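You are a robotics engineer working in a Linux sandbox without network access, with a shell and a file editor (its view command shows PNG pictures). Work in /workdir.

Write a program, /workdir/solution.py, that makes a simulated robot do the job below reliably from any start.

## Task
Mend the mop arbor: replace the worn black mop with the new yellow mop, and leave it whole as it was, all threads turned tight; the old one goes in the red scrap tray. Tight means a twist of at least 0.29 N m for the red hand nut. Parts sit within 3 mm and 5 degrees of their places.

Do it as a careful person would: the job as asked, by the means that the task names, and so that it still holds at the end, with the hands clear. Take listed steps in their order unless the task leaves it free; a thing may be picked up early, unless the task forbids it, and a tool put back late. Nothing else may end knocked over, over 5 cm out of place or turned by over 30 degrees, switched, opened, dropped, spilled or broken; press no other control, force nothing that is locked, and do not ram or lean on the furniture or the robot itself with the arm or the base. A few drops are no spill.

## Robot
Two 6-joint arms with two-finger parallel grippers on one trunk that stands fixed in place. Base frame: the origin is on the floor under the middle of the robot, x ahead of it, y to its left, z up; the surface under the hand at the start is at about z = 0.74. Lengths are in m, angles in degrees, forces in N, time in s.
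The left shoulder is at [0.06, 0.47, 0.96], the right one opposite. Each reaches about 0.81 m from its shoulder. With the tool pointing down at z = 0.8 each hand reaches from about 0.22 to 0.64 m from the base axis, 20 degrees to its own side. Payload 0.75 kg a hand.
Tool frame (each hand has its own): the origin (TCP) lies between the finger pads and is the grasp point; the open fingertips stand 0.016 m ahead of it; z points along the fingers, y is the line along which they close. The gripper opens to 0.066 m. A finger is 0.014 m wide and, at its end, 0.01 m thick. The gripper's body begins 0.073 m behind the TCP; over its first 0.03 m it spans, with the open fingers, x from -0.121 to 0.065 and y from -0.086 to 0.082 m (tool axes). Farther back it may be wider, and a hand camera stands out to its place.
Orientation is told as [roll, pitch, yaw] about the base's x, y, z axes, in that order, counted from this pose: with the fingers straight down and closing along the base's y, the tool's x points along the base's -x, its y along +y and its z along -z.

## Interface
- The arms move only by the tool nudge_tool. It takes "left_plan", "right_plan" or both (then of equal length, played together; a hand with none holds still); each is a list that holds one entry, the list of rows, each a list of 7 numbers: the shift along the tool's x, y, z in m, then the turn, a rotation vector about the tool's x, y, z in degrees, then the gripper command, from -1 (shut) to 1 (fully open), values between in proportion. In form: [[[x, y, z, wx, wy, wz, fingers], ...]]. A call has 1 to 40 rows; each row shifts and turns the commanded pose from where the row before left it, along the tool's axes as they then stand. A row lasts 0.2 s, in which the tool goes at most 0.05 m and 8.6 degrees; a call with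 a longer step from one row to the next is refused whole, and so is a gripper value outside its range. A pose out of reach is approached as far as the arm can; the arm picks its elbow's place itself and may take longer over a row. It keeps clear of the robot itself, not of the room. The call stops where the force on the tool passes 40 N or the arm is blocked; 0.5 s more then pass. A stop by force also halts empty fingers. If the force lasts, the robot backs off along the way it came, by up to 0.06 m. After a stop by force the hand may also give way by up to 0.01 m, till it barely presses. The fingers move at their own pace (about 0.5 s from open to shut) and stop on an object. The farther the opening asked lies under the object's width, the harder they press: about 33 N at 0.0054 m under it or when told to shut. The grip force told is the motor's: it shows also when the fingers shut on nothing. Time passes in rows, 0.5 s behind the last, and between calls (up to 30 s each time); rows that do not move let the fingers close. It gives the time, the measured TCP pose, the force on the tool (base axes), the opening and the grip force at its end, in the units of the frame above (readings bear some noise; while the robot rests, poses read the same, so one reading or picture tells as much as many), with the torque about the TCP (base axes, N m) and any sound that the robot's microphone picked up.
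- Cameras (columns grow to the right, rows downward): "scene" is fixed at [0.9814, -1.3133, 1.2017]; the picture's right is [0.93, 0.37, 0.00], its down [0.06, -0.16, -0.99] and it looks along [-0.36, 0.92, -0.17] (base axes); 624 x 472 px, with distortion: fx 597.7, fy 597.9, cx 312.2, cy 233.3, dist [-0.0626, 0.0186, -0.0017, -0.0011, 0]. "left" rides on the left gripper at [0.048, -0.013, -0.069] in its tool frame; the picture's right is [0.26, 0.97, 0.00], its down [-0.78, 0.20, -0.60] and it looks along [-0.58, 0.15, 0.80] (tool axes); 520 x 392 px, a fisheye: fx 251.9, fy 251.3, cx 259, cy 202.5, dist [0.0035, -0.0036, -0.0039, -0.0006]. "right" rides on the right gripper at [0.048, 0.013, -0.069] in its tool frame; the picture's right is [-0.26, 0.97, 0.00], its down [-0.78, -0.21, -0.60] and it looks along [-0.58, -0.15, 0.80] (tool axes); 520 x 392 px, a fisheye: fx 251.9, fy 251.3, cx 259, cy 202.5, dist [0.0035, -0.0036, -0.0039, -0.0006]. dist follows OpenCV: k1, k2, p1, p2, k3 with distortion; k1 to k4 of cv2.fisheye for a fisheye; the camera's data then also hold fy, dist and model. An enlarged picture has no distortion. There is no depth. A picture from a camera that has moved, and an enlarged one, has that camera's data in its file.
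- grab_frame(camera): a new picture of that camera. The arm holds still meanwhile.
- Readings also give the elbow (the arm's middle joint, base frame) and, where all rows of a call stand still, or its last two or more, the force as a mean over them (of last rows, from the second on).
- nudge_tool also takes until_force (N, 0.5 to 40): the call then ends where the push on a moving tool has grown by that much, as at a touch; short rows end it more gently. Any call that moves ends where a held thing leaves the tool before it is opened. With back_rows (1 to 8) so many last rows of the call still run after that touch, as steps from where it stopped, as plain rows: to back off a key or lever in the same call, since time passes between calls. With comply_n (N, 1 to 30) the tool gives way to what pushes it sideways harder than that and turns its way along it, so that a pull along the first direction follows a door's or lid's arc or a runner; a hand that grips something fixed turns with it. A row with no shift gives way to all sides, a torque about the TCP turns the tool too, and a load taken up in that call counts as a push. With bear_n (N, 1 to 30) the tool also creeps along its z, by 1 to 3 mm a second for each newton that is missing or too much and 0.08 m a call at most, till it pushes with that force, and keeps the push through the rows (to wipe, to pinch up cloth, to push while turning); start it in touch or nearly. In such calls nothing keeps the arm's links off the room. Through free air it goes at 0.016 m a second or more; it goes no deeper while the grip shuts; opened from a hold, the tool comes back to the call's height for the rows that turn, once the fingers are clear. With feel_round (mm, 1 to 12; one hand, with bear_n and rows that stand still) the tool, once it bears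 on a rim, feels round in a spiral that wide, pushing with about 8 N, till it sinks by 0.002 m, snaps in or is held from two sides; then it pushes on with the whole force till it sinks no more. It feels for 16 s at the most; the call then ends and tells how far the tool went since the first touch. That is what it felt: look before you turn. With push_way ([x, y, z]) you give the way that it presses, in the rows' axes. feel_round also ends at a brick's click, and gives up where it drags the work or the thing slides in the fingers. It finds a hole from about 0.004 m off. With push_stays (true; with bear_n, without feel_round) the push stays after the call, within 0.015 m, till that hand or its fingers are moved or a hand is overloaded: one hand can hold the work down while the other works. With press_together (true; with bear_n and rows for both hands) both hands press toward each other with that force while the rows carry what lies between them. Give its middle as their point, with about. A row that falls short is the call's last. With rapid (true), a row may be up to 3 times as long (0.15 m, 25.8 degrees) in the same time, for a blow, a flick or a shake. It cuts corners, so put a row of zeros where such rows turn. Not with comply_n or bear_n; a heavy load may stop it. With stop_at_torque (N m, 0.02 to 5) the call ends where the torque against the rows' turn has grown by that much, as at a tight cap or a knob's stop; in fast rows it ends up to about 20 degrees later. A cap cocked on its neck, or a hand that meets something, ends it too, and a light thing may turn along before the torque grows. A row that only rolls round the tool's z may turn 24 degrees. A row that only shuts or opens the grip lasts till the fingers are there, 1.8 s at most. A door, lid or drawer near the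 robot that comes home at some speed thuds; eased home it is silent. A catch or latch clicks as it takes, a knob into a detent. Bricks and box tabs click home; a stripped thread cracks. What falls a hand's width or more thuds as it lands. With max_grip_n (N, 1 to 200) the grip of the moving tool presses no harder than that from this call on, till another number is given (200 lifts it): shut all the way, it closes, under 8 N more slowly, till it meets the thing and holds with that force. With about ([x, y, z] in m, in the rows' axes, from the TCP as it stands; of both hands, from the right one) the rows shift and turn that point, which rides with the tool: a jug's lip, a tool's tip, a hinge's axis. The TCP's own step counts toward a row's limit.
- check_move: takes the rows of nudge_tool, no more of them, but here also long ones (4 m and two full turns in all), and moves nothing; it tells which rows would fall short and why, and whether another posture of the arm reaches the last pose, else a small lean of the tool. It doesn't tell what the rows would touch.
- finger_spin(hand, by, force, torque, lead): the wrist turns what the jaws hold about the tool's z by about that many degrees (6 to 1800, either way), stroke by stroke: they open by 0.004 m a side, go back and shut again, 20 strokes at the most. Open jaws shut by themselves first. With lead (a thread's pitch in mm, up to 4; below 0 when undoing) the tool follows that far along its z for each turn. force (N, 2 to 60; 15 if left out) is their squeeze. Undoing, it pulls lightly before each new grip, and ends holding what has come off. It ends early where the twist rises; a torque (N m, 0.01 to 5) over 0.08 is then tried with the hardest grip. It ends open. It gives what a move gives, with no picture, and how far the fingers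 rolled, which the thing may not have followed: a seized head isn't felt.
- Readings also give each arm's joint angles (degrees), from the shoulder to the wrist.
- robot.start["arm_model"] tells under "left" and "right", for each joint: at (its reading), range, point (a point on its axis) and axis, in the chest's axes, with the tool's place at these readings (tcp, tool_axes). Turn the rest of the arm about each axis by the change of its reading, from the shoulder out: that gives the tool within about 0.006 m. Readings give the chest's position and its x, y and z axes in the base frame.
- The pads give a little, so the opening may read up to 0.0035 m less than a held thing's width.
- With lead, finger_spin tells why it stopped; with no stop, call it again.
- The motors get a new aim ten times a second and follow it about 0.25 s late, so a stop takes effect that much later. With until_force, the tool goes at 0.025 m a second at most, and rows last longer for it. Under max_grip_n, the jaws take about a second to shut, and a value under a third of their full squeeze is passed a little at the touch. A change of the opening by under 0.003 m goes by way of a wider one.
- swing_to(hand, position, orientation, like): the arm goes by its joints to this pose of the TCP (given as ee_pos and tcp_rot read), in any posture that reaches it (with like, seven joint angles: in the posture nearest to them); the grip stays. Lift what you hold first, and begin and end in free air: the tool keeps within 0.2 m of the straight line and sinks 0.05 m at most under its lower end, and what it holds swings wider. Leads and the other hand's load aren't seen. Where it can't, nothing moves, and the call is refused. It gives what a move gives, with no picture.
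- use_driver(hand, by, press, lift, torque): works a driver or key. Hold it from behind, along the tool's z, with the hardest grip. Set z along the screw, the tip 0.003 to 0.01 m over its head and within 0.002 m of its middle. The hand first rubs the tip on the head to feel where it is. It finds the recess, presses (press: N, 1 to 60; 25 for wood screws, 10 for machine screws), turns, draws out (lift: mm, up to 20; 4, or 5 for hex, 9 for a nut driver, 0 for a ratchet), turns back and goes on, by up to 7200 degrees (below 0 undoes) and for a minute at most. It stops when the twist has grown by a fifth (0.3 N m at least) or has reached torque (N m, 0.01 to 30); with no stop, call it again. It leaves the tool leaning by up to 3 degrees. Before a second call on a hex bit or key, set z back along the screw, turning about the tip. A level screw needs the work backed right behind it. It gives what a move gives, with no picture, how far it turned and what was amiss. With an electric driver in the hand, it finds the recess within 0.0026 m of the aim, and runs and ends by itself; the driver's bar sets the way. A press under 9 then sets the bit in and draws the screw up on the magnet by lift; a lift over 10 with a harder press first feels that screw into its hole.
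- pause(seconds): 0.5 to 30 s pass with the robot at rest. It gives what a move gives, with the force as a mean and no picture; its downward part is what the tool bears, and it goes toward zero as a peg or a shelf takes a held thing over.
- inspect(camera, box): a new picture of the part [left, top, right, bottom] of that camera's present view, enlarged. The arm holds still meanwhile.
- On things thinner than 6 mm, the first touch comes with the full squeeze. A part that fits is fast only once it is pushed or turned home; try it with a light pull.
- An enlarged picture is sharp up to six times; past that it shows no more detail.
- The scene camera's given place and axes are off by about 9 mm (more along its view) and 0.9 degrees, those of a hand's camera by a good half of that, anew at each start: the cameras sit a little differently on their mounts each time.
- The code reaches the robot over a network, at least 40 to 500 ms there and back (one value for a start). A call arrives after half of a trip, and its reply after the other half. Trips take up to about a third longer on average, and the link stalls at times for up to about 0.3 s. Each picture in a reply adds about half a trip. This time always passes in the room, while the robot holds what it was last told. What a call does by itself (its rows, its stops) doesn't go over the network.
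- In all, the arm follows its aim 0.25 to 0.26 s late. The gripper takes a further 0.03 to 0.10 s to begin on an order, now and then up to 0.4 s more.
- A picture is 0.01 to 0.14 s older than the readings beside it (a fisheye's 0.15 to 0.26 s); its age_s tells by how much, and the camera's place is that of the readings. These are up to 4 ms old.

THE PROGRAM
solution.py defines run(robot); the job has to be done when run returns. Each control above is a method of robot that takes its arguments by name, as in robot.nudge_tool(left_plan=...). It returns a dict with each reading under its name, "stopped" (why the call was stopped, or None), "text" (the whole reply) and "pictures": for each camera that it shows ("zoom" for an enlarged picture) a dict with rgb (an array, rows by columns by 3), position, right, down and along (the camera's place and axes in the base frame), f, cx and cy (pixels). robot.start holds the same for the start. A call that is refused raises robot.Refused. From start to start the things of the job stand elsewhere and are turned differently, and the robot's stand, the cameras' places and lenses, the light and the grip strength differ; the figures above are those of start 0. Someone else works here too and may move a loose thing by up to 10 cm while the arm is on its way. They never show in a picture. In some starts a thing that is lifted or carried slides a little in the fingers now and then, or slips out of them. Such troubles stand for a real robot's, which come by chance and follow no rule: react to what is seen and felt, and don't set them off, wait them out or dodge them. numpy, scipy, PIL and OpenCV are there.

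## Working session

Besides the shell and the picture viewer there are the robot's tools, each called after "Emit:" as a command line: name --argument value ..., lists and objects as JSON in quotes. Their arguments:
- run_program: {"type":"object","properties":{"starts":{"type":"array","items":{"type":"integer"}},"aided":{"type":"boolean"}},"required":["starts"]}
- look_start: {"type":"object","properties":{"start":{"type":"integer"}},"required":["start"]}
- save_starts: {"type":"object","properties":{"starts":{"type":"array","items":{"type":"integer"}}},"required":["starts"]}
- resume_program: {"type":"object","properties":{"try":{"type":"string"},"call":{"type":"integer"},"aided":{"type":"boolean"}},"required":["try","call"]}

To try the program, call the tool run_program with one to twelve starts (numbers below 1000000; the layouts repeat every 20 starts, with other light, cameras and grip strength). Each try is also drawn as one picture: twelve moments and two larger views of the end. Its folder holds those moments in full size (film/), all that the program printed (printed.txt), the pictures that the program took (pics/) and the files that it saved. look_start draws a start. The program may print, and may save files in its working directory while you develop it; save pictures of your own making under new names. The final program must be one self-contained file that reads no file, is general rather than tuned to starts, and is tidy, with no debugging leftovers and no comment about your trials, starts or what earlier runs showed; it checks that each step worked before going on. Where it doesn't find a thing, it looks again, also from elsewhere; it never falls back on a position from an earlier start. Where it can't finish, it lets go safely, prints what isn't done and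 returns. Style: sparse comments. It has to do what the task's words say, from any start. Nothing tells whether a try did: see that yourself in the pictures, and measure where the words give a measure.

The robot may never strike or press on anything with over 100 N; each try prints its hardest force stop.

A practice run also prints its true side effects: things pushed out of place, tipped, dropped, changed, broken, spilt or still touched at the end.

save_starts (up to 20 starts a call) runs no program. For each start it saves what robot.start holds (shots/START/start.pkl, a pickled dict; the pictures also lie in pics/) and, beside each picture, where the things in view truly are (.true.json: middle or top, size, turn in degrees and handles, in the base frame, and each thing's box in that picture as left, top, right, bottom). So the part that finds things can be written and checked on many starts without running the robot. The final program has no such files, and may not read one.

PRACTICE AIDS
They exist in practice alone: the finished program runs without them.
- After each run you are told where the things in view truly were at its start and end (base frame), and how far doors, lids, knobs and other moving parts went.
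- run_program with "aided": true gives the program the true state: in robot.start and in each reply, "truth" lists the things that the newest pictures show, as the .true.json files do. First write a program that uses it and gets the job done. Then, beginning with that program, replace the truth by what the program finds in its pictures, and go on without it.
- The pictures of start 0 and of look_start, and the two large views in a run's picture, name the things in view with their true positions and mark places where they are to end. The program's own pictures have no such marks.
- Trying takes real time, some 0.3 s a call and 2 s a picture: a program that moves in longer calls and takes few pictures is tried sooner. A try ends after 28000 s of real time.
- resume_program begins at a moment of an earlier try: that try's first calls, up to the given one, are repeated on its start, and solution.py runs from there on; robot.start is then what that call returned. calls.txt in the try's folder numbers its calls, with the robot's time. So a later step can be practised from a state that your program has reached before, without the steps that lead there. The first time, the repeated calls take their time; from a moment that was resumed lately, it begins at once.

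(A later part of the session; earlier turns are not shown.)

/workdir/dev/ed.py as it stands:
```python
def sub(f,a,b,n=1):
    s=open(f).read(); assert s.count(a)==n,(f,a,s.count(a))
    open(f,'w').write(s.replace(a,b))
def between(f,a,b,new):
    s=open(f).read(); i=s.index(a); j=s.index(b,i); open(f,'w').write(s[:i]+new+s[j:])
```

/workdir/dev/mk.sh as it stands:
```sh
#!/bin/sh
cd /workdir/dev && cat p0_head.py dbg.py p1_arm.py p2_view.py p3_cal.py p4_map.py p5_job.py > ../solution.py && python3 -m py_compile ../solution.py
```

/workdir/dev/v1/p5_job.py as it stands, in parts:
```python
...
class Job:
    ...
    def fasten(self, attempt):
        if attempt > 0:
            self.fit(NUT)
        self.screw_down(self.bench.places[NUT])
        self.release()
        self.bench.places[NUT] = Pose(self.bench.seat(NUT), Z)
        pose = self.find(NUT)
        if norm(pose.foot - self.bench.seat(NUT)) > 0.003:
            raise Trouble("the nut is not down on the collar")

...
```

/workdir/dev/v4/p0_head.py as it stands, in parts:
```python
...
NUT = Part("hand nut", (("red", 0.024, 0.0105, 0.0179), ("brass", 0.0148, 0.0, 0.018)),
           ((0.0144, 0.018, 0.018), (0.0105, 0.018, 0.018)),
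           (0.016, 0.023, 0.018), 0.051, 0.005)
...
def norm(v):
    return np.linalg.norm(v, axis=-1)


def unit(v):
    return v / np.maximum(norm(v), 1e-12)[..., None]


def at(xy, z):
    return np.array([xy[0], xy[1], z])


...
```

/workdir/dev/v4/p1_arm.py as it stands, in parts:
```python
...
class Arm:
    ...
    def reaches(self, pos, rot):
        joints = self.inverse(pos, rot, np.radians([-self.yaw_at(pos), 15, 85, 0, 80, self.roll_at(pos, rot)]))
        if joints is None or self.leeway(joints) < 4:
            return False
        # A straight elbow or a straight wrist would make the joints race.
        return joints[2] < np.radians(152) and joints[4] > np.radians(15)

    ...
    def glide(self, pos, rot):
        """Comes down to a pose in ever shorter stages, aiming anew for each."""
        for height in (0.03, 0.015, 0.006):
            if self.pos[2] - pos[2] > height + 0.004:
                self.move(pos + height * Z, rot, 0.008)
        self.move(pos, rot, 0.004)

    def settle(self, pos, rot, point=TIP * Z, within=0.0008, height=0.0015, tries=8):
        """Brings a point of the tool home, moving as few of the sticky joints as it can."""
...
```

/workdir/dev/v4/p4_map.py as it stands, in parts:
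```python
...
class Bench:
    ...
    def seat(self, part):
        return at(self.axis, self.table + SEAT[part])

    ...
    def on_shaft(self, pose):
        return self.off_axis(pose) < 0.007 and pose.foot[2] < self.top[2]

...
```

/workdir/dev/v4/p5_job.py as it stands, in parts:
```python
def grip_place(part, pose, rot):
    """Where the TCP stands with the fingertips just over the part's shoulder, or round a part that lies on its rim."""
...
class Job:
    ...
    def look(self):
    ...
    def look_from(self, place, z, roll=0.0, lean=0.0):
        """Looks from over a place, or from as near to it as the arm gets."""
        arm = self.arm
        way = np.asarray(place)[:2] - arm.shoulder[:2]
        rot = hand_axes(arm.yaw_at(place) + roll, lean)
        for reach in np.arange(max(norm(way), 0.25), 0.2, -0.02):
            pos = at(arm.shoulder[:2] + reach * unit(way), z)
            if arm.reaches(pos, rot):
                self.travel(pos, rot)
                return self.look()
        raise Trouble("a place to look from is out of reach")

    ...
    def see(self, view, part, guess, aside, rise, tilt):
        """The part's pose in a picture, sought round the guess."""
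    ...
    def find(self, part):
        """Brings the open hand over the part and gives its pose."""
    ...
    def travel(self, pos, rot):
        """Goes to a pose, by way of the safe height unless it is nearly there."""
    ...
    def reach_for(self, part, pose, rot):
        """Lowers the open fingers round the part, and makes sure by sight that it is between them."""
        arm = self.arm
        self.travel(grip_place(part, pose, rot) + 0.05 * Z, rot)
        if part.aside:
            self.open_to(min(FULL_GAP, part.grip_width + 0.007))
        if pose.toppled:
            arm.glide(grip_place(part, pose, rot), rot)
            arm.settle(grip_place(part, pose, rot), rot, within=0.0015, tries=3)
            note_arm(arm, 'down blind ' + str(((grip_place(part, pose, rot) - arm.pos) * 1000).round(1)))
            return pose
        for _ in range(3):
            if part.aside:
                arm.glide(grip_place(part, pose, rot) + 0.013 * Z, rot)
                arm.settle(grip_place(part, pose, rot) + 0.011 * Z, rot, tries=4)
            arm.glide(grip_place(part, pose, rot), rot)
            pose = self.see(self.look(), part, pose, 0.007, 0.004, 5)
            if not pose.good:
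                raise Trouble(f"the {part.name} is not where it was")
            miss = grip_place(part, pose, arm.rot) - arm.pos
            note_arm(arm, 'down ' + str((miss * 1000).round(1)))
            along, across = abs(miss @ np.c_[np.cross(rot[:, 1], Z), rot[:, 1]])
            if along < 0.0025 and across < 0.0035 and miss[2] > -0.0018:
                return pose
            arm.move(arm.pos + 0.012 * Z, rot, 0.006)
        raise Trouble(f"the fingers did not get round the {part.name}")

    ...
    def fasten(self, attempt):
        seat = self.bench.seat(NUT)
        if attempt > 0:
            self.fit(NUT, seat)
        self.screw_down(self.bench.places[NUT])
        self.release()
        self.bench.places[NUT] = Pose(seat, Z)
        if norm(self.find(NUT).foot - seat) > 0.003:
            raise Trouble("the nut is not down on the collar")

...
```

```bash
cd /workdir/runs; echo 43; tail -42 038_start43/out.txt | cut -c1-150 | grep -v "^more"; echo 46; tail -42 038_start46/out.txt | cut -c1-150 | grep -v "^more"; grep -c . 038_start46/out.txt
```

```text
43
slide 3.9 of -4.9 [ 1.4 -1.2] t 634.5 pos [0.3396 0.1767 0.9097] z [  9.9 -10.3] F [-1.   1.9  1.5] gap 0.0507 q6 0 
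== hand nut 1 635.4
  see 79 hand nut [0.3398 0.1759 0.8927] tilt 0.3 share 0.78 tint 0.99 moved [-0.1 -0.9  3.7] 
  see 80 hand nut [0.3398 0.1762 0.8885] tilt 0.8 share 0.78 tint 1.00 moved [-0.   0.3 -4.2] 
  see 81 hand nut [0.3399 0.1767 0.8892] tilt 0.7 share 0.75 tint 0.94 moved [0.1 0.5 0.7] 
down [ 1.8 -0.8  1.8] t 645.5 pos [0.3396 0.1761 0.9084] z [-0.4  0.4] F [-5.3  6.3 -1. ] gap 0.0662 q6 0 
gripped t 652.0 pos [0.337  0.1772 0.9092] z [ 0.1 -0.2] F [ 2.4 -2.2  0.7] gap 0.0511 q6 -150 
pulled 6.1 t 653.2 pos [0.3366 0.1774 0.9153] z [ 0.1 -0.2] F [ 1.2 -0.2 -7.1] gap 0.0511 q6 -150 
slide 5.2 of 6.0 [-0.5 -0.1] t 654.1 pos [0.3367 0.1775 0.9205] z [ 0.1 -0.1] F [ 1.   0.3 -6. ] gap 0.0511 q6 -150 
slide 6.7 of 7.6 [-0.2  2.1] t 655.1 pos [0.3368 0.1795 0.9272] z [0.4 0.2] F [ 0.3  0.4 -5.5] gap 0.0511 q6 -150 
  see 82 hand nut [0.3386 0.1782 0.9327] tilt 3.2 share 0.76 tint 0.92 moved [-1.8  0.9  1. ] 
  held [ 4.7 -0.7 19. ] 3.0115
over shaft [-0.2  0.1  5.3] t 667.0 pos [0.3427 0.1746 0.9276] z [ 2.  -2.1] F [ 0.5 -1.1  3.4] gap 0.0511 q6 0 
  see 83 hand nut [0.3416 0.1755 0.8912] tilt 3.0 share 0.79 tint 0.94 moved [ 3.1 -1.8 -3.7] 
  held [ 1.5  0.3 22.8] 0.4496
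entered [  1.7  -1.2 -11.9] 3.0 t 669.2 pos [0.3419 0.1751 0.9141] z [ 1.2 -2. ] F [ 1.  -1.1 -1.2] gap 0.0511 q6 0 
slide 1.9 of -3.1 [ 1.  -0.7] t 670.3 pos [0.3416 0.175  0.9122] z [ 0.3 -0.3] F [-6.   5.1 -1.8] gap 0.0511 q6 0 
== hand nut 2 671.3
  see 84 hand nut [0.3399 0.1763 0.8888] tilt 0.6 share 0.77 tint 1.00 moved [ 0.  -0.4 -0.3] 
  see 85 hand nut [0.3398 0.1766 0.8891] tilt 1.0 share 0.78 tint 0.96 moved [-0.1  0.2  0.3] 
down [-1.1 -1.   1. ] t 678.4 pos [0.3423 0.1762 0.9092] z [0.3 0.3] F [ 0.9 -0.8 -0.1] gap 0.0657 q6 0 
gripped t 684.1 pos [0.3392 0.1785 0.9112] z [ 0.1 -0.1] F [ 2.4 -4.2  2.1] gap 0.0511 q6 150 
turned 0.18 t 690.6 pos [0.338  0.1769 0.9092] z [-0.  -0.4] F [ 3.4 -6.2  7.3] gap 0.0506 q6 -150 
gripped t 699.0 pos [0.3391 0.1783 0.9093] z [ 0.1 -0.4] F [ 0.7 -1.1 -0.2] gap 0.0503 q6 150 
turned 0.12 t 708.0 pos [0.3378 0.1769 0.9088] z [-0.1 -0.6] F [ 0.6 -2.   0.3] gap 0.0495 q6 -149 
gripped t 714.7 pos [0.3393 0.1785 0.909 ] z [-0.1 -0.6] F [ 4.4 -3.9  1.7] gap 0.0512 q6 150 
turned 0.15 t 723.1 pos [0.338  0.1769 0.9086] z [-0.2 -0.7] F [-3.5  1.9 -0.1] gap 0.0512 q6 -150 
gripped t 732.6 pos [0.3394 0.1786 0.9063] z [-0.7  0.8] F [ 2.  -1.7  1.2] gap 0.0509 q6 150 
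turned 0.16 t 747.5 pos [0.338  0.1767 0.9056] z [-0.7  0.8] F [ 1.8 -3.   0.4] gap 0.0508 q6 -149 
gripped t 756.0 pos [0.3396 0.1773 0.9055] z [-0.6  0.7] F [ 0.9 -1.5  3.2] gap 0.0505 q6 150 
STOP left stopped in row 8 (left hand): the torque grew by the amount asked; the commanded pose is n t 773.0 pos [0.3386 0.176  0.9045] z [-0.5  0.6] 
stop -0.51 t 773.0 pos [0.3386 0.176  0.9045] z [-0.5  0.6] F [-3.5  4.5  0.6] gap 0.0504 q6 -124 
  see 86 hand nut [0.3397 0.1764 0.8824] tilt 1.5 share 0.69 tint 0.94 moved [ 0.4  0.1 -0.8] 
  held [ 1.3  0.  22.1] 1.7998
tight 0.75 0.15 t 775.6 pos [0.3386 0.176  0.9045] z [-0.5  0.6] F [-3.6  2.6 -0.4] gap 0.0504 q6 -124 
  see 87 hand nut [0.3399 0.1764 0.8814] tilt 0.4 share 0.75 tint 1.00 moved [ 0.  -0.3 -1.7] 
== black mop 0 784.2
  grip axes 0 28 0.0209
  see 88 black mop [0.5799 0.1367 0.7454] tilt 0.2 share 0.92 tint 0.71 moved [0.5 0.1 0.1] 
tray (np.float32(0.7907156), array([0.58 , 0.136]), np.float64(0.7853981633974483))
46
entered [-1.5  1.6 -3.1] 2.2 t 680.9 pos [0.3324 0.1201 0.913 ] z [ 0.6 -0.1] F [ 2.  -3.5 -2. ] gap 0.0508 q6 0 
slide 5.7 of -6.0 [-1.6  1. ] t 682.3 pos [0.3322 0.1199 0.9073] z [ 1.3 -1.8] F [ 7.7 -9.8 -1.5] gap 0.0508 q6 0 
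slide 3.4 of -6.1 [-0.7  0.5] t 683.3 pos [0.333  0.1195 0.9039] z [ 1.7 -2.2] F [ 2.4 -2.7 11.2] gap 0.0508 q6 0 
== hand nut 1 684.3
  see 79 hand nut [0.3328 0.1199 0.8884] tilt 1.0 share 0.78 tint 1.00 moved [ 0.3 -0.1  1.4] 
  see 80 hand nut [0.3328 0.1202 0.8882] tilt 0.9 share 0.78 tint 0.99 moved [-0.1  0.3 -0.2] 
down [ 0.8 -0.4  0.6] t 691.8 pos [0.3332 0.1192 0.9086] z [-0.1  0.1] F [ 2.9 -2.7 -0.1] gap 0.0661 q6 0 
gripped t 697.8 pos [0.3324 0.1211 0.9084] z [-0.4  0.7] F [ 2.2 -2.9 -0.2] gap 0.0508 q6 151 
turned 0.19 t 707.8 pos [0.3315 0.1201 0.907 ] z [-0.4  0.5] F [ 3.3 -6.   7.5] gap 0.0508 q6 -148 
gripped t 715.9 pos [0.3326 0.1213 0.9076] z [-0.5  0.6] F [-1.1 -0.5  0.6] gap 0.0505 q6 150 
turned 0.13 t 721.7 pos [0.331  0.1205 0.9065] z [-0.5  0.7] F [-0.7 -3.5  0.3] gap 0.0505 q6 -150 
gripped t 729.4 pos [0.3326 0.1218 0.9063] z [-0.4  0.7] F [-0.7 -0.1 -0.4] gap 0.051 q6 150 
turned 0.19 t 738.9 pos [0.3307 0.1204 0.9054] z [-0.5  0.7] F [-0.1 -3.  -0.6] gap 0.051 q6 -149 
gripped t 749.8 pos [0.3323 0.1211 0.9053] z [-0.1  0.7] F [ 2.4 -1.   0.6] gap 0.0505 q6 150 
turned 0.13 t 758.4 pos [0.3311 0.1201 0.904 ] z [-0.3  0.6] F [ 3.4 -4.7  0.2] gap 0.0504 q6 -150 
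gripped t 767.2 pos [0.3321 0.1222 0.9037] z [-0.6  0.5] F [ 1.4 -1.3 -0.6] gap 0.0505 q6 150 
STOP left stopped in row 8 (left hand): the torque grew by the amount asked; the commanded pose is n t 781.9 pos [0.3302 0.1197 0.903 ] z [-0.7  0.2] 
stop -0.56 t 781.9 pos [0.3302 0.1197 0.903 ] z [-0.7  0.2] F [-0.2  2.1 -0.3] gap 0.0501 q6 -123 
  see 81 hand nut [0.3322 0.1184 0.8808] tilt 0.4 share 0.69 tint 0.89 moved [-0.2 -1.4 -1.8] 
  held [ 2.2  1.4 22.3] 1.047
tight 0.70 0.16 t 784.7 pos [0.3302 0.1198 0.903 ] z [-0.7  0.1] F [ 1.5 -4.   3.3] gap 0.0503 q6 -125 
  see 82 hand nut [0.3329 0.1204 0.8763] tilt 0.7 share 0.66 tint 1.00 moved [ 0.3  0.4 -4.6] 
TROUBLE the nut is not down on the collar 792.7 [0.3356 0.1179 0.9614]
== hand nut 0 794.2
  see 83 hand nut [0.3328 0.1199 0.8812] tilt 0.2 share 0.69 tint 1.00 moved [-0.1 -0.5  4.9] 
  see 84 hand nut [0.3327 0.1203 0.8812] tilt 3.0 share 0.61 tint 0.96 moved [-0.1  0.4 -0. ] 
down [2.1 1.1 1.7] t 800.8 pos [0.3322 0.1172 0.9008] z [-0.4 -0.1] F [-0.8  0.2  0.6] gap 0.0658 q6 0 
gripped t 806.5 pos [0.3322 0.1214 0.9007] z [-0.  -0.1] F [-1.4  2.3 -0.8] gap 0.0509 q6 150 
STOP left stopped in row 3 (left hand): the torque grew by the amount asked; the commanded pose is n t 808.3 pos [0.3323 0.1212 0.9006] z [-0.1 -0.2] 
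stop -0.68 t 808.3 pos [0.3323 0.1212 0.9006] z [-0.1 -0.2] F [0.5 0.4 0.9] gap 0.0509 q6 148 
  see 85 hand nut [0.3315 0.1197 0.8809] tilt 0.3 share 0.70 tint 0.99 moved [-0.9 -0.  -0.2] 
  held [ 1.4  0.9 19.7] -0.2205
tight 0.74 0.17 t 811.3 pos [0.3323 0.1212 0.9006] z [-0.2 -0.3] F [-2.7  1.3  0.1] gap 0.0509 q6 147 
  see 86 hand nut [0.3328 0.1198 0.8805] tilt 0.3 share 0.76 tint 1.00 moved [ 0.3 -0.2 -0.5] 
== black mop 0 820.3
  grip axes 0 28 0.0206
  see 87 black mop [0.5718 0.0723 0.7433] tilt 0.3 share 0.90 tint 0.80 moved [ 0.6 -0.   0.4] 
tray (np.float32(0.6993762), array([0.568, 0.078]), np.float64(0.7853981633974483))
297
```

```bash
cd /workdir/runs; for s in 36 37 38 39 40 41 42 43 44 45 46 47; do echo -n "$s: "; grep "^turned\|^stop\|^tight\|^more" 038_start$s/out.txt | awk '{printf "%s%s@%s ", substr($1,1,1), $2, ""; for(i=1;i<=NF;i++) if($i=="q6") printf "%s; ", $(i+1)}'; echo; done; sed -n 122,130p 038_start36/out.txt | cut -c1-260;  sed -n 212,226p 038_start39/out.txt | cut -c1-160
```

```text
36: t0.16@ -149; t0.14@ -149; t0.15@ -149; t0.16@ -148; s-0.50@ -127; m0.61@ -127; t0.61@ -127; 
37: t0.14@ -150; t0.17@ -149; t0.15@ -149; t0.19@ -148; s-0.54@ -125; m0.50@ -125; m0.69@ -126; t0.69@ -126; 
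38: t0.20@ -148; t0.16@ -149; t0.16@ -148; t0.12@ -149; s-0.48@ -126; m0.50@ -126; m0.74@ -127; t0.74@ -127; 
39: t0.13@ -149; t0.16@ -149; t0.12@ -150; t0.16@ -149; s-0.47@ -123; m0.52@ -123; m0.57@ -125; m0.56@ -126; m0.67@ -128; t0.67@ -128; 
40: t0.16@ -149; t0.19@ -149; t0.17@ -149; t0.20@ -148; s-0.59@ -124; m0.48@ -123; m0.66@ -125; t0.66@ -125; 
41: t0.21@ -149; t0.13@ -149; t0.16@ -149; t0.13@ -149; s-0.58@ -126; m0.40@ -125; m0.62@ -127; t0.62@ -127; 
42: t0.16@ -149; t0.14@ -149; t0.18@ -149; t0.19@ -149; s-0.61@ -124; m0.42@ -124; m0.75@ -126; t0.75@ -126; 
43: t0.18@ -150; t0.12@ -149; t0.15@ -150; t0.16@ -149; s-0.51@ -124; m0.33@ -124; m0.75@ -124; t0.75@ -124; 
44: t0.13@ -149; t0.17@ -150; t0.17@ -150; t0.21@ -149; s-0.67@ -144; m0.41@ -144; m0.74@ -145; t0.74@ -145; 
45: t0.14@ -150; t0.13@ -149; t0.13@ -149; t0.20@ -149; s-0.40@ -141; m0.70@ -141; t0.70@ -141; 
46: t0.19@ -148; t0.13@ -150; t0.19@ -149; t0.13@ -150; s-0.56@ -123; m0.55@ -123; m0.70@ -125; t0.70@ -125; s-0.68@ 148; m0.52@ 148; m0.74@ 147; t0.74@ 147; 
47: t0.12@ -149; t0.18@ -150; t0.16@ -149; t0.14@ -149; s-0.57@ -125; m0.45@ -125; m0.61@ -127; t0.61@ -127; 
  see 40 black mop [0.6041 0.1038 0.7887] tilt 0.8 share 0.85 tint 0.75 moved [-0.5  0.2  0.3] 
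  held [14.1 -0.1 29.7] 29.0633
placed [-2.1 -0.7 -1.6] t 385.5 pos [0.5982 0.1045 0.773 ] z [ 22.7 -15.7] F [-6.3  3.4  3.6] gap 0.0492 q6 0 
== black mop 1 387.3
  grip axes 0 28 0.019
  see 41 black mop [0.6004 0.1024 0.7401] tilt 0.5 share 0.89 tint 0.67 moved [ 0.7 -0.7 -0.1] 
TROUBLE a move fell short 395.2 [0.521  0.1587 1.0048]
== black mop 2 396.3
  grip axes 0 28 0.0189
== clamp flange 1 633.8
  see 65 clamp flange [0.3463 0.1262 0.8574] tilt 1.4 share 0.68 tint 0.81 moved [0.2 0.9 0.3] 
== collar 0 636.0
  grip axes -30 0 0.0133
  see 66 collar [0.5448 0.2908 0.7387] tilt 0.8 share 0.93 tint 1.00 moved [ 0.1 -0.   0. ] 
  grip axes -30 0 0.0133
  see 67 collar [0.5448 0.291  0.7401] tilt 1.0 share 0.95 tint 1.00 moved [-0.   0.2  1.4] 
down [-3.4  1.4 -0.9] t 654.0 pos [0.5494 0.2882 0.7611] z [ 0.7 -0.3] F [-1.7  1.4 -0.1] gap 0.0659 q6 -30 
  see 68 collar [0.5442 0.2912 0.74  ] tilt 0.8 share 0.94 tint 1.00 moved [-0.6  0.2 -0.1] 
down [-1.6  0.2 -2.1] t 658.4 pos [0.5471 0.2894 0.7622] z [0.1 0. ] F [-0.9 -0.2 -1. ] gap 0.0659 q6 -30 
  see 69 collar [0.5444 0.2911 0.7397] tilt 0.8 share 0.94 tint 1.00 moved [ 0.2 -0.1 -0.3] 
down [-5.   1.2 -5.3] t 663.8 pos [0.5506 0.2884 0.7652] z [ 0.8 -0.1] F [-1.1 -0.1 -0.3] gap 0.0659 q6 -30 
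TROUBLE the fingers did not get round the collar 665.9 [0.5532 0.2861 0.7763]
== collar 1 669.8
  grip axes -30 0 0.0133
```

```bash
cd /workdir/runs; grep -h -B1 -A1 "fell short" */out.txt | cut -c1-200 | head; grep -n " 39[0-6]\.[0-9] s" 038_start36/calls.txt | cut -c1-200; sed -n 100,121p 038_start42/out.txt | cut -c1-150; sed -n 228,243p 038_start40/out.txt | cut -c1-150
```

```text
  see 41 black mop [0.6004 0.1024 0.7401] tilt 0.5 share 0.89 tint 0.67 moved [ 0.7 -0.7 -0.1] 
TROUBLE a move fell short 395.2 [0.521  0.1587 1.0048]
== black mop 2 396.3
285:285 390.1 s nudge_tool
286:286 390.3 s grab_frame
287:287 392.8 s nudge_tool
288:288 394.4 s nudge_tool
289:289 395.2 s nudge_tool
290:290 396.3 s nudge_tool
  see 36 blue mop [0.2922 0.7507 0.791 ] tilt 0.7 share 0.84 tint 0.99 moved [-0.6  0.5  0.5] 
  held [-0.3  0.4 29.2] -0.4359
placed [0.6 0.1 0.9] t 391.8 pos [0.2914 0.7498 0.7704] z [-0.   0.2] F [-1.3  1.1  8. ] gap 0.0493 q6 -60 
== blue mop 1 393.9
  grip axes -30 0 0.0147
  see 37 blue mop [0.2921 0.7499 0.7406] tilt 0.2 share 0.91 tint 1.00 moved [ 0.3 -0.3 -0.6] 
== black mop 0 402.7
tray (np.float32(0.73874545), array([0.582, 0.084]), np.float64(0.7853981633974483))
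  see 39 black mop [0.3428 0.1249 0.7924] tilt 0.7 share 0.63 tint 0.63 moved [-0.4  0.1  0.1] 
  see 40 black mop [0.343  0.125  0.7921] tilt 0.5 share 0.66 tint 0.82 moved [ 0.2  0.1 -0.3] 
down [ 0.7  1.8 -0.3] t 425.9 pos [0.3396 0.1262 0.8242] z [ 17.  -21.2] F [ 1.6 -0.9 -0.9] gap 0.066 q6 -2 
gripped t 429.4 pos [0.3409 0.127  0.8246] z [ 17.  -21.3] F [ 2.3  1.2 -0.5] gap 0.0489 q6 -3 
slide 4.0 of 6.0 [-0.3 -0.4] t 430.6 pos [0.3413 0.1265 0.8286] z [ 15.6 -21.9] F [ 0.  -0.8 -7. ] gap 0.0489 q6 -13 
slide 12.3 of 12.0 [0.7 0.5] t 432.1 pos [0.3423 0.1274 0.8409] z [ 15.9 -21.6] F [ 0.8 -0.1 -8. ] gap 0.0489 q6 -10 
slide 12.6 of 12.0 [-0.6 -0.7] t 433.6 pos [0.3411 0.1264 0.8536] z [ 15.7 -22.1] F [-0.7 -0.2 -8.2] gap 0.0489 q6 -11 
slide 13.0 of 12.0 [-0.4 -0.5] t 435.1 pos [0.3412 0.1267 0.8666] z [ 15.7 -22.3] F [ 1.4  1.  -7.5] gap 0.0489 q6 -11 
slide 11.8 of 12.0 [ 0.6 -0.2] t 436.7 pos [0.342  0.1268 0.8784] z [ 16.1 -21.9] F [ 0.8  0.  -7.1] gap 0.0489 q6 -8 
slide 12.0 of 12.0 [-0.5 -0.7] t 438.3 pos [0.3413 0.1263 0.8904] z [ 15.7 -21.9] F [-0.4 -1.  -7.8] gap 0.0489 q6 -8 
slide 11.9 of 12.0 [ 0.7 -1.7] t 440.4 pos [0.3422 0.1255 0.9023] z [ 16.1 -22.1] F [  3.3  -4.7 -11.1] gap 0.0191 q6 -8 
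TROUBLE the black mop has slipped 440.4 [0.3422 0.1255 0.9023]
== black mop 1 443.0
  see 41 black mop [0.3431 0.1259 0.7925] tilt 0.5 share 0.65 tint 0.60 moved [-0.8  2.8  0.1] 
  see 70 white mop [0.4604 0.2773 0.747 ] tilt 16.1 share 0.73 tint 0.87 moved [-2.7  2.6 -6.4] 
  grip axes -59 0 0.0098
  see 71 white mop [0.4635 0.2753 0.7474] tilt 13.1 share 0.45 tint 1.00 moved [ 3.1 -2.1  0.5] 
  see 71 white mop [0.4631 0.2762 0.7492] tilt 13.4 share 0.48 tint 1.00 moved [ 2.7 -1.1  2.2] 
  see 71 white mop [0.461  0.2762 0.7467] tilt 17.2 share 0.68 tint 0.99 moved [ 0.6 -1.1 -0.3] 
other [-8.4 -1.8  7.8] [[-0.7099 -0.5175  0.4778]
 [-0.8268 -0.1069  0.5523]] [0.0008 0.0008 0.0045] [ 64.1  32.2  91.1  -0.3 -34.4 166.5]
  grip axes -52 -10 0.0093
  see 74 white mop [0.4608 0.276  0.7467] tilt 17.4 share 0.75 tint 0.91 moved [-0.2 -0.1  0. ] 
  grip axes -61 0 0.0102
  see 75 white mop [0.4595 0.2739 0.7458] tilt 15.7 share 0.68 tint 0.96 moved [-1.3 -2.1 -0.9] 
down [-2.4 -0.  -1.8] t 782.1 pos [0.5026 0.2703 0.779 ] z [ 0.7 -0.5] F [ 5.9 -2.9  1.2] gap 0.066 q6 -61 
gripped t 786.4 pos [0.5034 0.2691 0.7793] z [ 1.  -0.8] F [-0.7  0.8 -0.1] gap 0.0003 q6 -61 
TROUBLE the fingers did not close on the white mop 786.4 [0.5034 0.2691 0.7793]
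== white mop 2 801.4
  grip axes -49 0 -0.0001
```

```bash
cd /workdir/runs; sed -n '200,228p;243,290p' 038_start40/out.txt | cut -c1-130 | grep -v "^slide\|grip axes"; cat ../dev/mont.py; ls 038_start40/pics | grep png | sed -n '68,92p' | tr '\n' ' '
```

```text
down [-1.5  0.8 -0.9] t 653.0 pos [0.3306 0.6053 0.7687] z [ 0.3 -0. ] F [ 0.4 -0.2 -2.2] gap 0.0659 q6 20 
gripped t 656.4 pos [0.3318 0.6042 0.7691] z [ 0.6 -0.2] F [ 2.3  0.9 -0.6] gap 0.0477 q6 20 
  see 66 white mop [0.3287 0.6029 0.7646] tilt 0.9 share 0.84 tint 0.87 moved [-0.8  0.3  0.4] 
  held [ 2.9  0.8 30.4] 0.2705
STOP left stopped in row 17 (left hand): the held thing left the tool; the commanded pose is now the t 666.4 pos [0.3509 0.1982 0.
TROUBLE stopped in row 17 (left hand): the held thing left the tool; the commanded pose is now the measured one 666.4 [0.3509 0.19
== white mop 1 669.2
  see 67 white mop [0.3457 0.2009 0.7405] tilt 10.0 share 0.27 tint 0.55 moved [-3.2 -0.8  3.6] 
  see 67 white mop [0.3376 0.2207 0.7381] tilt 37.6 share 0.18 tint 0.70 moved [-11.3  19.    1.1] 
  see 67 white mop [0.3309 0.2083 0.748 ] tilt 19.8 share 0.27 tint 0.54 moved [-18.1   6.6  11.1] 
  see 68 white mop [0.3627 0.3136 0.732 ] tilt 26.5 share 0.40 tint 0.96 moved [-9.3 -2.4 -4.9] 
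  see 68 white mop [0.3698 0.3176 0.7431] tilt 10.0 share 0.42 tint 0.90 moved [-2.2  1.6  6.2] 
  see 68 white mop [0.3468 0.123  0.8103] tilt 4.3 share 0.87 tint 0.00 moved [ -0.7  -0.8 -22.6] 
  see 68 white mop [0.3468 0.1229 0.809 ] tilt 0.4 share 0.82 tint 0.00 moved [ -0.7  -0.9 -43.9] 
  see 68 white mop [0.3375 0.1409 0.8884] tilt 3.3 share 0.33 tint 0.23 moved [-10.   17.2  15.5] 
  see 68 white mop [0.3551 0.1353 0.8941] tilt 26.1 share 0.31 tint 0.39 moved [ 7.6 11.6  1.2] 
  see 69 white mop [0.4631 0.2747 0.7534] tilt 21.3 share 0.75 tint 0.73 moved [-0.9  0.7 16.4] 
  see 69 white mop [0.4598 0.2799 0.7436] tilt 24.2 share 0.90 tint 0.73 moved [-4.2  5.9  6.7] 
  see 69 white mop [0.3711 0.3139 0.7159] tilt 19.6 share 0.38 tint 0.94 moved [ -2.9  -0.1 -21. ] 
  see 69 white mop [0.3825 0.3224 0.7347] tilt 24.9 share 0.51 tint 0.96 moved [ 8.5  8.4 -2.2] 
  see 69 white mop [0.3468 0.1237 0.8102] tilt 1.5 share 0.96 tint 0.00 moved [ -0.7  -0.  -22.8] 
  see 69 white mop [0.3468 0.1237 0.8101] tilt 1.4 share 0.94 tint 0.00 moved [ -0.8   0.  -42.8] 
  see 69 white mop [0.3393 0.1405 0.8911] tilt 1.4 share 0.32 tint 0.42 moved [-8.2 16.7 18.2] 
  see 69 white mop [0.3574 0.1298 0.8977] tilt 29.0 share 0.36 tint 0.42 moved [9.9 6.1 4.8] 
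  see 70 white mop [0.4651 0.2812 0.743 ] tilt 24.8 share 0.50 tint 0.94 moved [  2.    6.4 -10.3] 
  see 70 white mop [0.466  0.2805 0.7426] tilt 23.9 share 0.47 tint 0.95 moved [  2.9   5.8 -10.7] 
  see 70 white mop [0.4604 0.2773 0.747 ] tilt 16.1 share 0.73 tint 0.87 moved [-2.7  2.6 -6.4] 
  see 76 white mop [0.4806 0.2762 0.7408] tilt 15.8 share 0.47 tint 1.00 moved [15.9  1.8  3.9] 
  see 76 white mop [0.4808 0.276  0.7414] tilt 12.0 share 0.40 tint 1.00 moved [16.1  1.6  4.5] 
  see 76 white mop [0.4787 0.2752 0.7401] tilt 8.9 share 0.66 tint 1.00 moved [14.1  0.8  3.2] 
  see 77 white mop [0.477  0.2761 0.7417] tilt 14.8 share 0.52 tint 1.00 moved [-1.8  0.9  1.5] 
  see 77 white mop [0.4821 0.2718 0.7344] tilt 9.2 share 0.51 tint 1.00 moved [ 3.4 -3.3 -5.7] 
  see 77 white mop [0.479  0.2757 0.7395] tilt 7.6 share 0.70 tint 1.00 moved [ 0.2  0.6 -0.7] 
other [-8.1 -3.   8.1] [[-0.7112 -0.5228  0.47  ]
 [-0.8364 -0.1224  0.5342]] [-0.     0.002  0.003] [ 64.   32.2  90.8  -1.1 -33.5 165.6]
  see 80 white mop [0.4781 0.2753 0.74  ] tilt 8.5 share 0.76 tint 0.98 moved [-0.9 -0.4  0.5] 
  see 81 white mop [0.4787 0.2755 0.7401] tilt 8.5 share 0.90 tint 1.00 moved [0.6 0.1 0.1] 
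down [ 1.5 -0.2  0.7] t 877.3 pos [0.5156 0.2656 0.7686] z [ 0.6 10. ] F [ 1.1 -1.4 -0.5] gap 0.0658 q6 -62 
gripped t 879.6 pos [0.5154 0.2666 0.7689] z [ 0.6 10.3] F [-6.6  4.8  0. ] gap 0.0596 q6 -62 
  see 82 white mop [0.4738 0.2755 0.7596] tilt 8.9 share 0.55 tint 1.00 moved [-0.  -1.1  0.3] 
  see 82 white mop [0.4738 0.2755 0.7596] tilt 8.9 share 0.55 tint 1.00 moved [ 0.  -1.1  0.3] 
  held [ -0.6 -38.7  29.1] -1.8319
  see 83 white mop [0.3639 0.1674 1.0277] tilt 1.5 share 0.55 tint 0.76 moved [-0.   0.1 -0.1] 
  see 83 white mop [0.3639 0.1674 1.0277] tilt 1.5 share 0.55 tint 0.76 moved [-0.   0.1 -0.1] 
  held [ -0.7 -38.6  29.1] -1.7671
  see 84 white mop [0.3614 0.1707 1.0044] tilt 1.5 share 0.52 tint 0.72 moved [-0.3 -0.2 -0.1] 
  see 84 white mop [0.3614 0.1706 1.0044] tilt 1.4 share 0.52 tint 0.72 moved [-0.3 -0.2 -0.1] 
  held [ -0.4 -38.4  29.3] -2.1747
other in [ 0.8 -1.   0.3][ 0.3  0.9 -0.1] t 909.5 pos [0.3483 0.1227 1.0172] z [25.  51.5] F [-3.6 -8.8  1.4] gap 0.0399 q6 90 ["r
other shut t 913.4 pos [0.3477 0.124  1.0186] z [24.8 51.6] F [ 0.8  1.4 -0.4] gap 0.0124 q6 90 ["right joints allow a turn about 
rolled t 930.6 pos [0.3465 0.124  1.0176] z [24.9 51.6] F [ 2.7  5.1 -4.2] gap 0.0119 q6 -90 ["right joints allow a turn about the
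  see 87 white mop [0.3601 0.1741 1.0202] tilt 2.8 share 0.80 tint 0.80 moved [-4.6  1.5  0.7] 
  see 88 white mop [0.3607 0.1742 1.0224] tilt 3.2 share 0.85 tint 0.77 moved [0.6 0.  2.3] 
down [1.  0.4 0.1] t 939.4 pos [0.3605 0.1747 1.052 ] z [ 0.1 -0.3] F [ 0.3 -0.7  0.9] gap 0.0658 q6 109 
gripped t 941.9 pos [0.3607 0.1749 1.0522] z [ 0.3 -0.3] F [-1.1  0.9 -0.6] gap 0.0494 q6 109 
  see 89 white mop [0.3591 0.1749 1.0224] tilt 3.3 share 0.86 tint 0.75 moved [-1.1  0.1  0. ] 
  held [ 1.   1.  29.8] -2.8369
  see 90 white mop [0.3478 0.1276 0.9245] tilt 2.7 share 0.83 tint 0.89 moved [ 0.  -0.6  0.1] 
  held [ 0.5  0.6 29.6] -2.9169
over shaft [-0.9 -0.1  3.3] t 966.2 pos [0.3476 0.1215 0.9317] z [-2.2  2.4] F [-2.3  3.   0.8] gap 0.0494 q6 0 
  see 91 white mop [0.3484 0.1242 0.8875] tilt 1.7 share 0.75 tint 0.92 moved [ 0.1 -0.  -0.6] 
  held [ 0.4  0.6 30.2] -2.8408
entered [  0.8   0.5 -11.4] 1.7 t 968.6 pos [0.349  0.1224 0.9177] z [-1.6  2. ] F [ 4.3 -6.3 -0.2] gap 0.0494 q6 0 
== white mop 3 977.8
  see 92 white mop [0.3473 0.1246 0.8324] tilt 0.8 share 0.77 tint 0.94 moved [-0.2  0.8 -0.6] 
== clamp flange 0 980.0
import sys,cv2,numpy as np,os
out,cols,w=sys.argv[1],int(sys.argv[2]),int(sys.argv[3]); fs=sys.argv[4:]
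ims=[]
for f in fs:
    i=cv2.imread(f); s=w/max(i.shape[:2]); i=cv2.resize(i,None,fx=s,fy=s,interpolation=cv2.INTER_AREA if s<1 else cv2.INTER_CUBIC)
    cv2.putText(i,os.path.basename(f)[:-4],(3,14),0,0.45,(0,255,255),1); ims.append(i)
h=max(i.shape[0] for i in ims)
ims=[cv2.copyMakeBorder(i,0,h-i.shape[0],0,w-i.shape[1],0) for i in ims]
while len(ims)%cols: ims.append(np.zeros_like(ims[0]))
cv2.imwrite(out,np.vstack([np.hstack(ims[i:i+cols]) for i in range(0,len(ims),cols)]))
473_left.png 479_left.png 484_left.png 492_left.png 496_left.png 499_left.png 504_left.png 509_left.png 521_left.png 526_left.png 532_left.png 544_left.png 558_left.png 563_left.png 576_left.png 580_left.png 587_left.png 600_left.png 604_left.png 609_left.png 612_left.png 623_left.png 624_right.png 629_left.png 630_right.png 
```

```bash
cd /workdir/runs/038_start40/pics; python3 ../../../dev/mont.py /tmp/m.png 3 400 484_left.png 521_left.png 580_left.png 623_left.png $(ls | grep left.png | sed -n '90p;93p')
```

```text
(no output)
```

View /tmp/m.png

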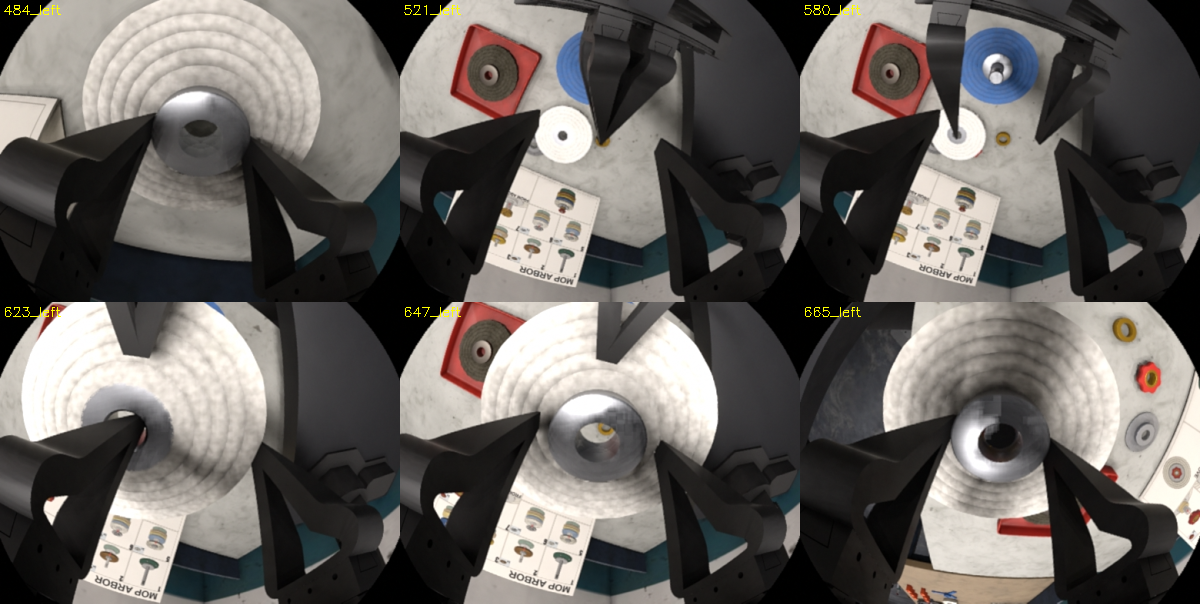

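```bash
cd /workdir/dev; cat > /tmp/e.py <<'EOF'
from ed import *
sub('p5_job.py','''        for _ in range(3):
            if part.aside:
''','''        for attempt in range(3):
            if part.aside:
''')
sub('p5_job.py','''            arm.glide(grip_place(part, pose, rot), rot)
            pose = self.see(self.look(), part, pose, 0.007, 0.004, 5)
''','''            arm.glide(grip_place(part, pose, rot), rot)
            if attempt > 0 and not part.aside:
                arm.settle(grip_place(part, pose, rot), rot, within=0.002, tries=2)
            pose = self.see(self.look(), part, pose, 0.007, 0.004, 5)
''')
sub('p5_job.py','''        if norm(self.find(NUT).foot - seat) > 0.003:
''','''        pose = self.find(NUT)
        if not self.bench.on_shaft(pose) or pose.foot[2] > seat[2] + 0.003:
''')
sub('p5_job.py','''            if arm.reaches(pos, rot):
                self.travel(pos, rot)
                return self.look()
''','''            if arm.reaches(pos + at(0.01 * unit(way), 0), rot):
                self.travel(pos, rot)
                return self.look()
''')
EOF
PYTHONPATH=. python3 /tmp/e.py; sh mk.sh
```

```text
(no output)
```

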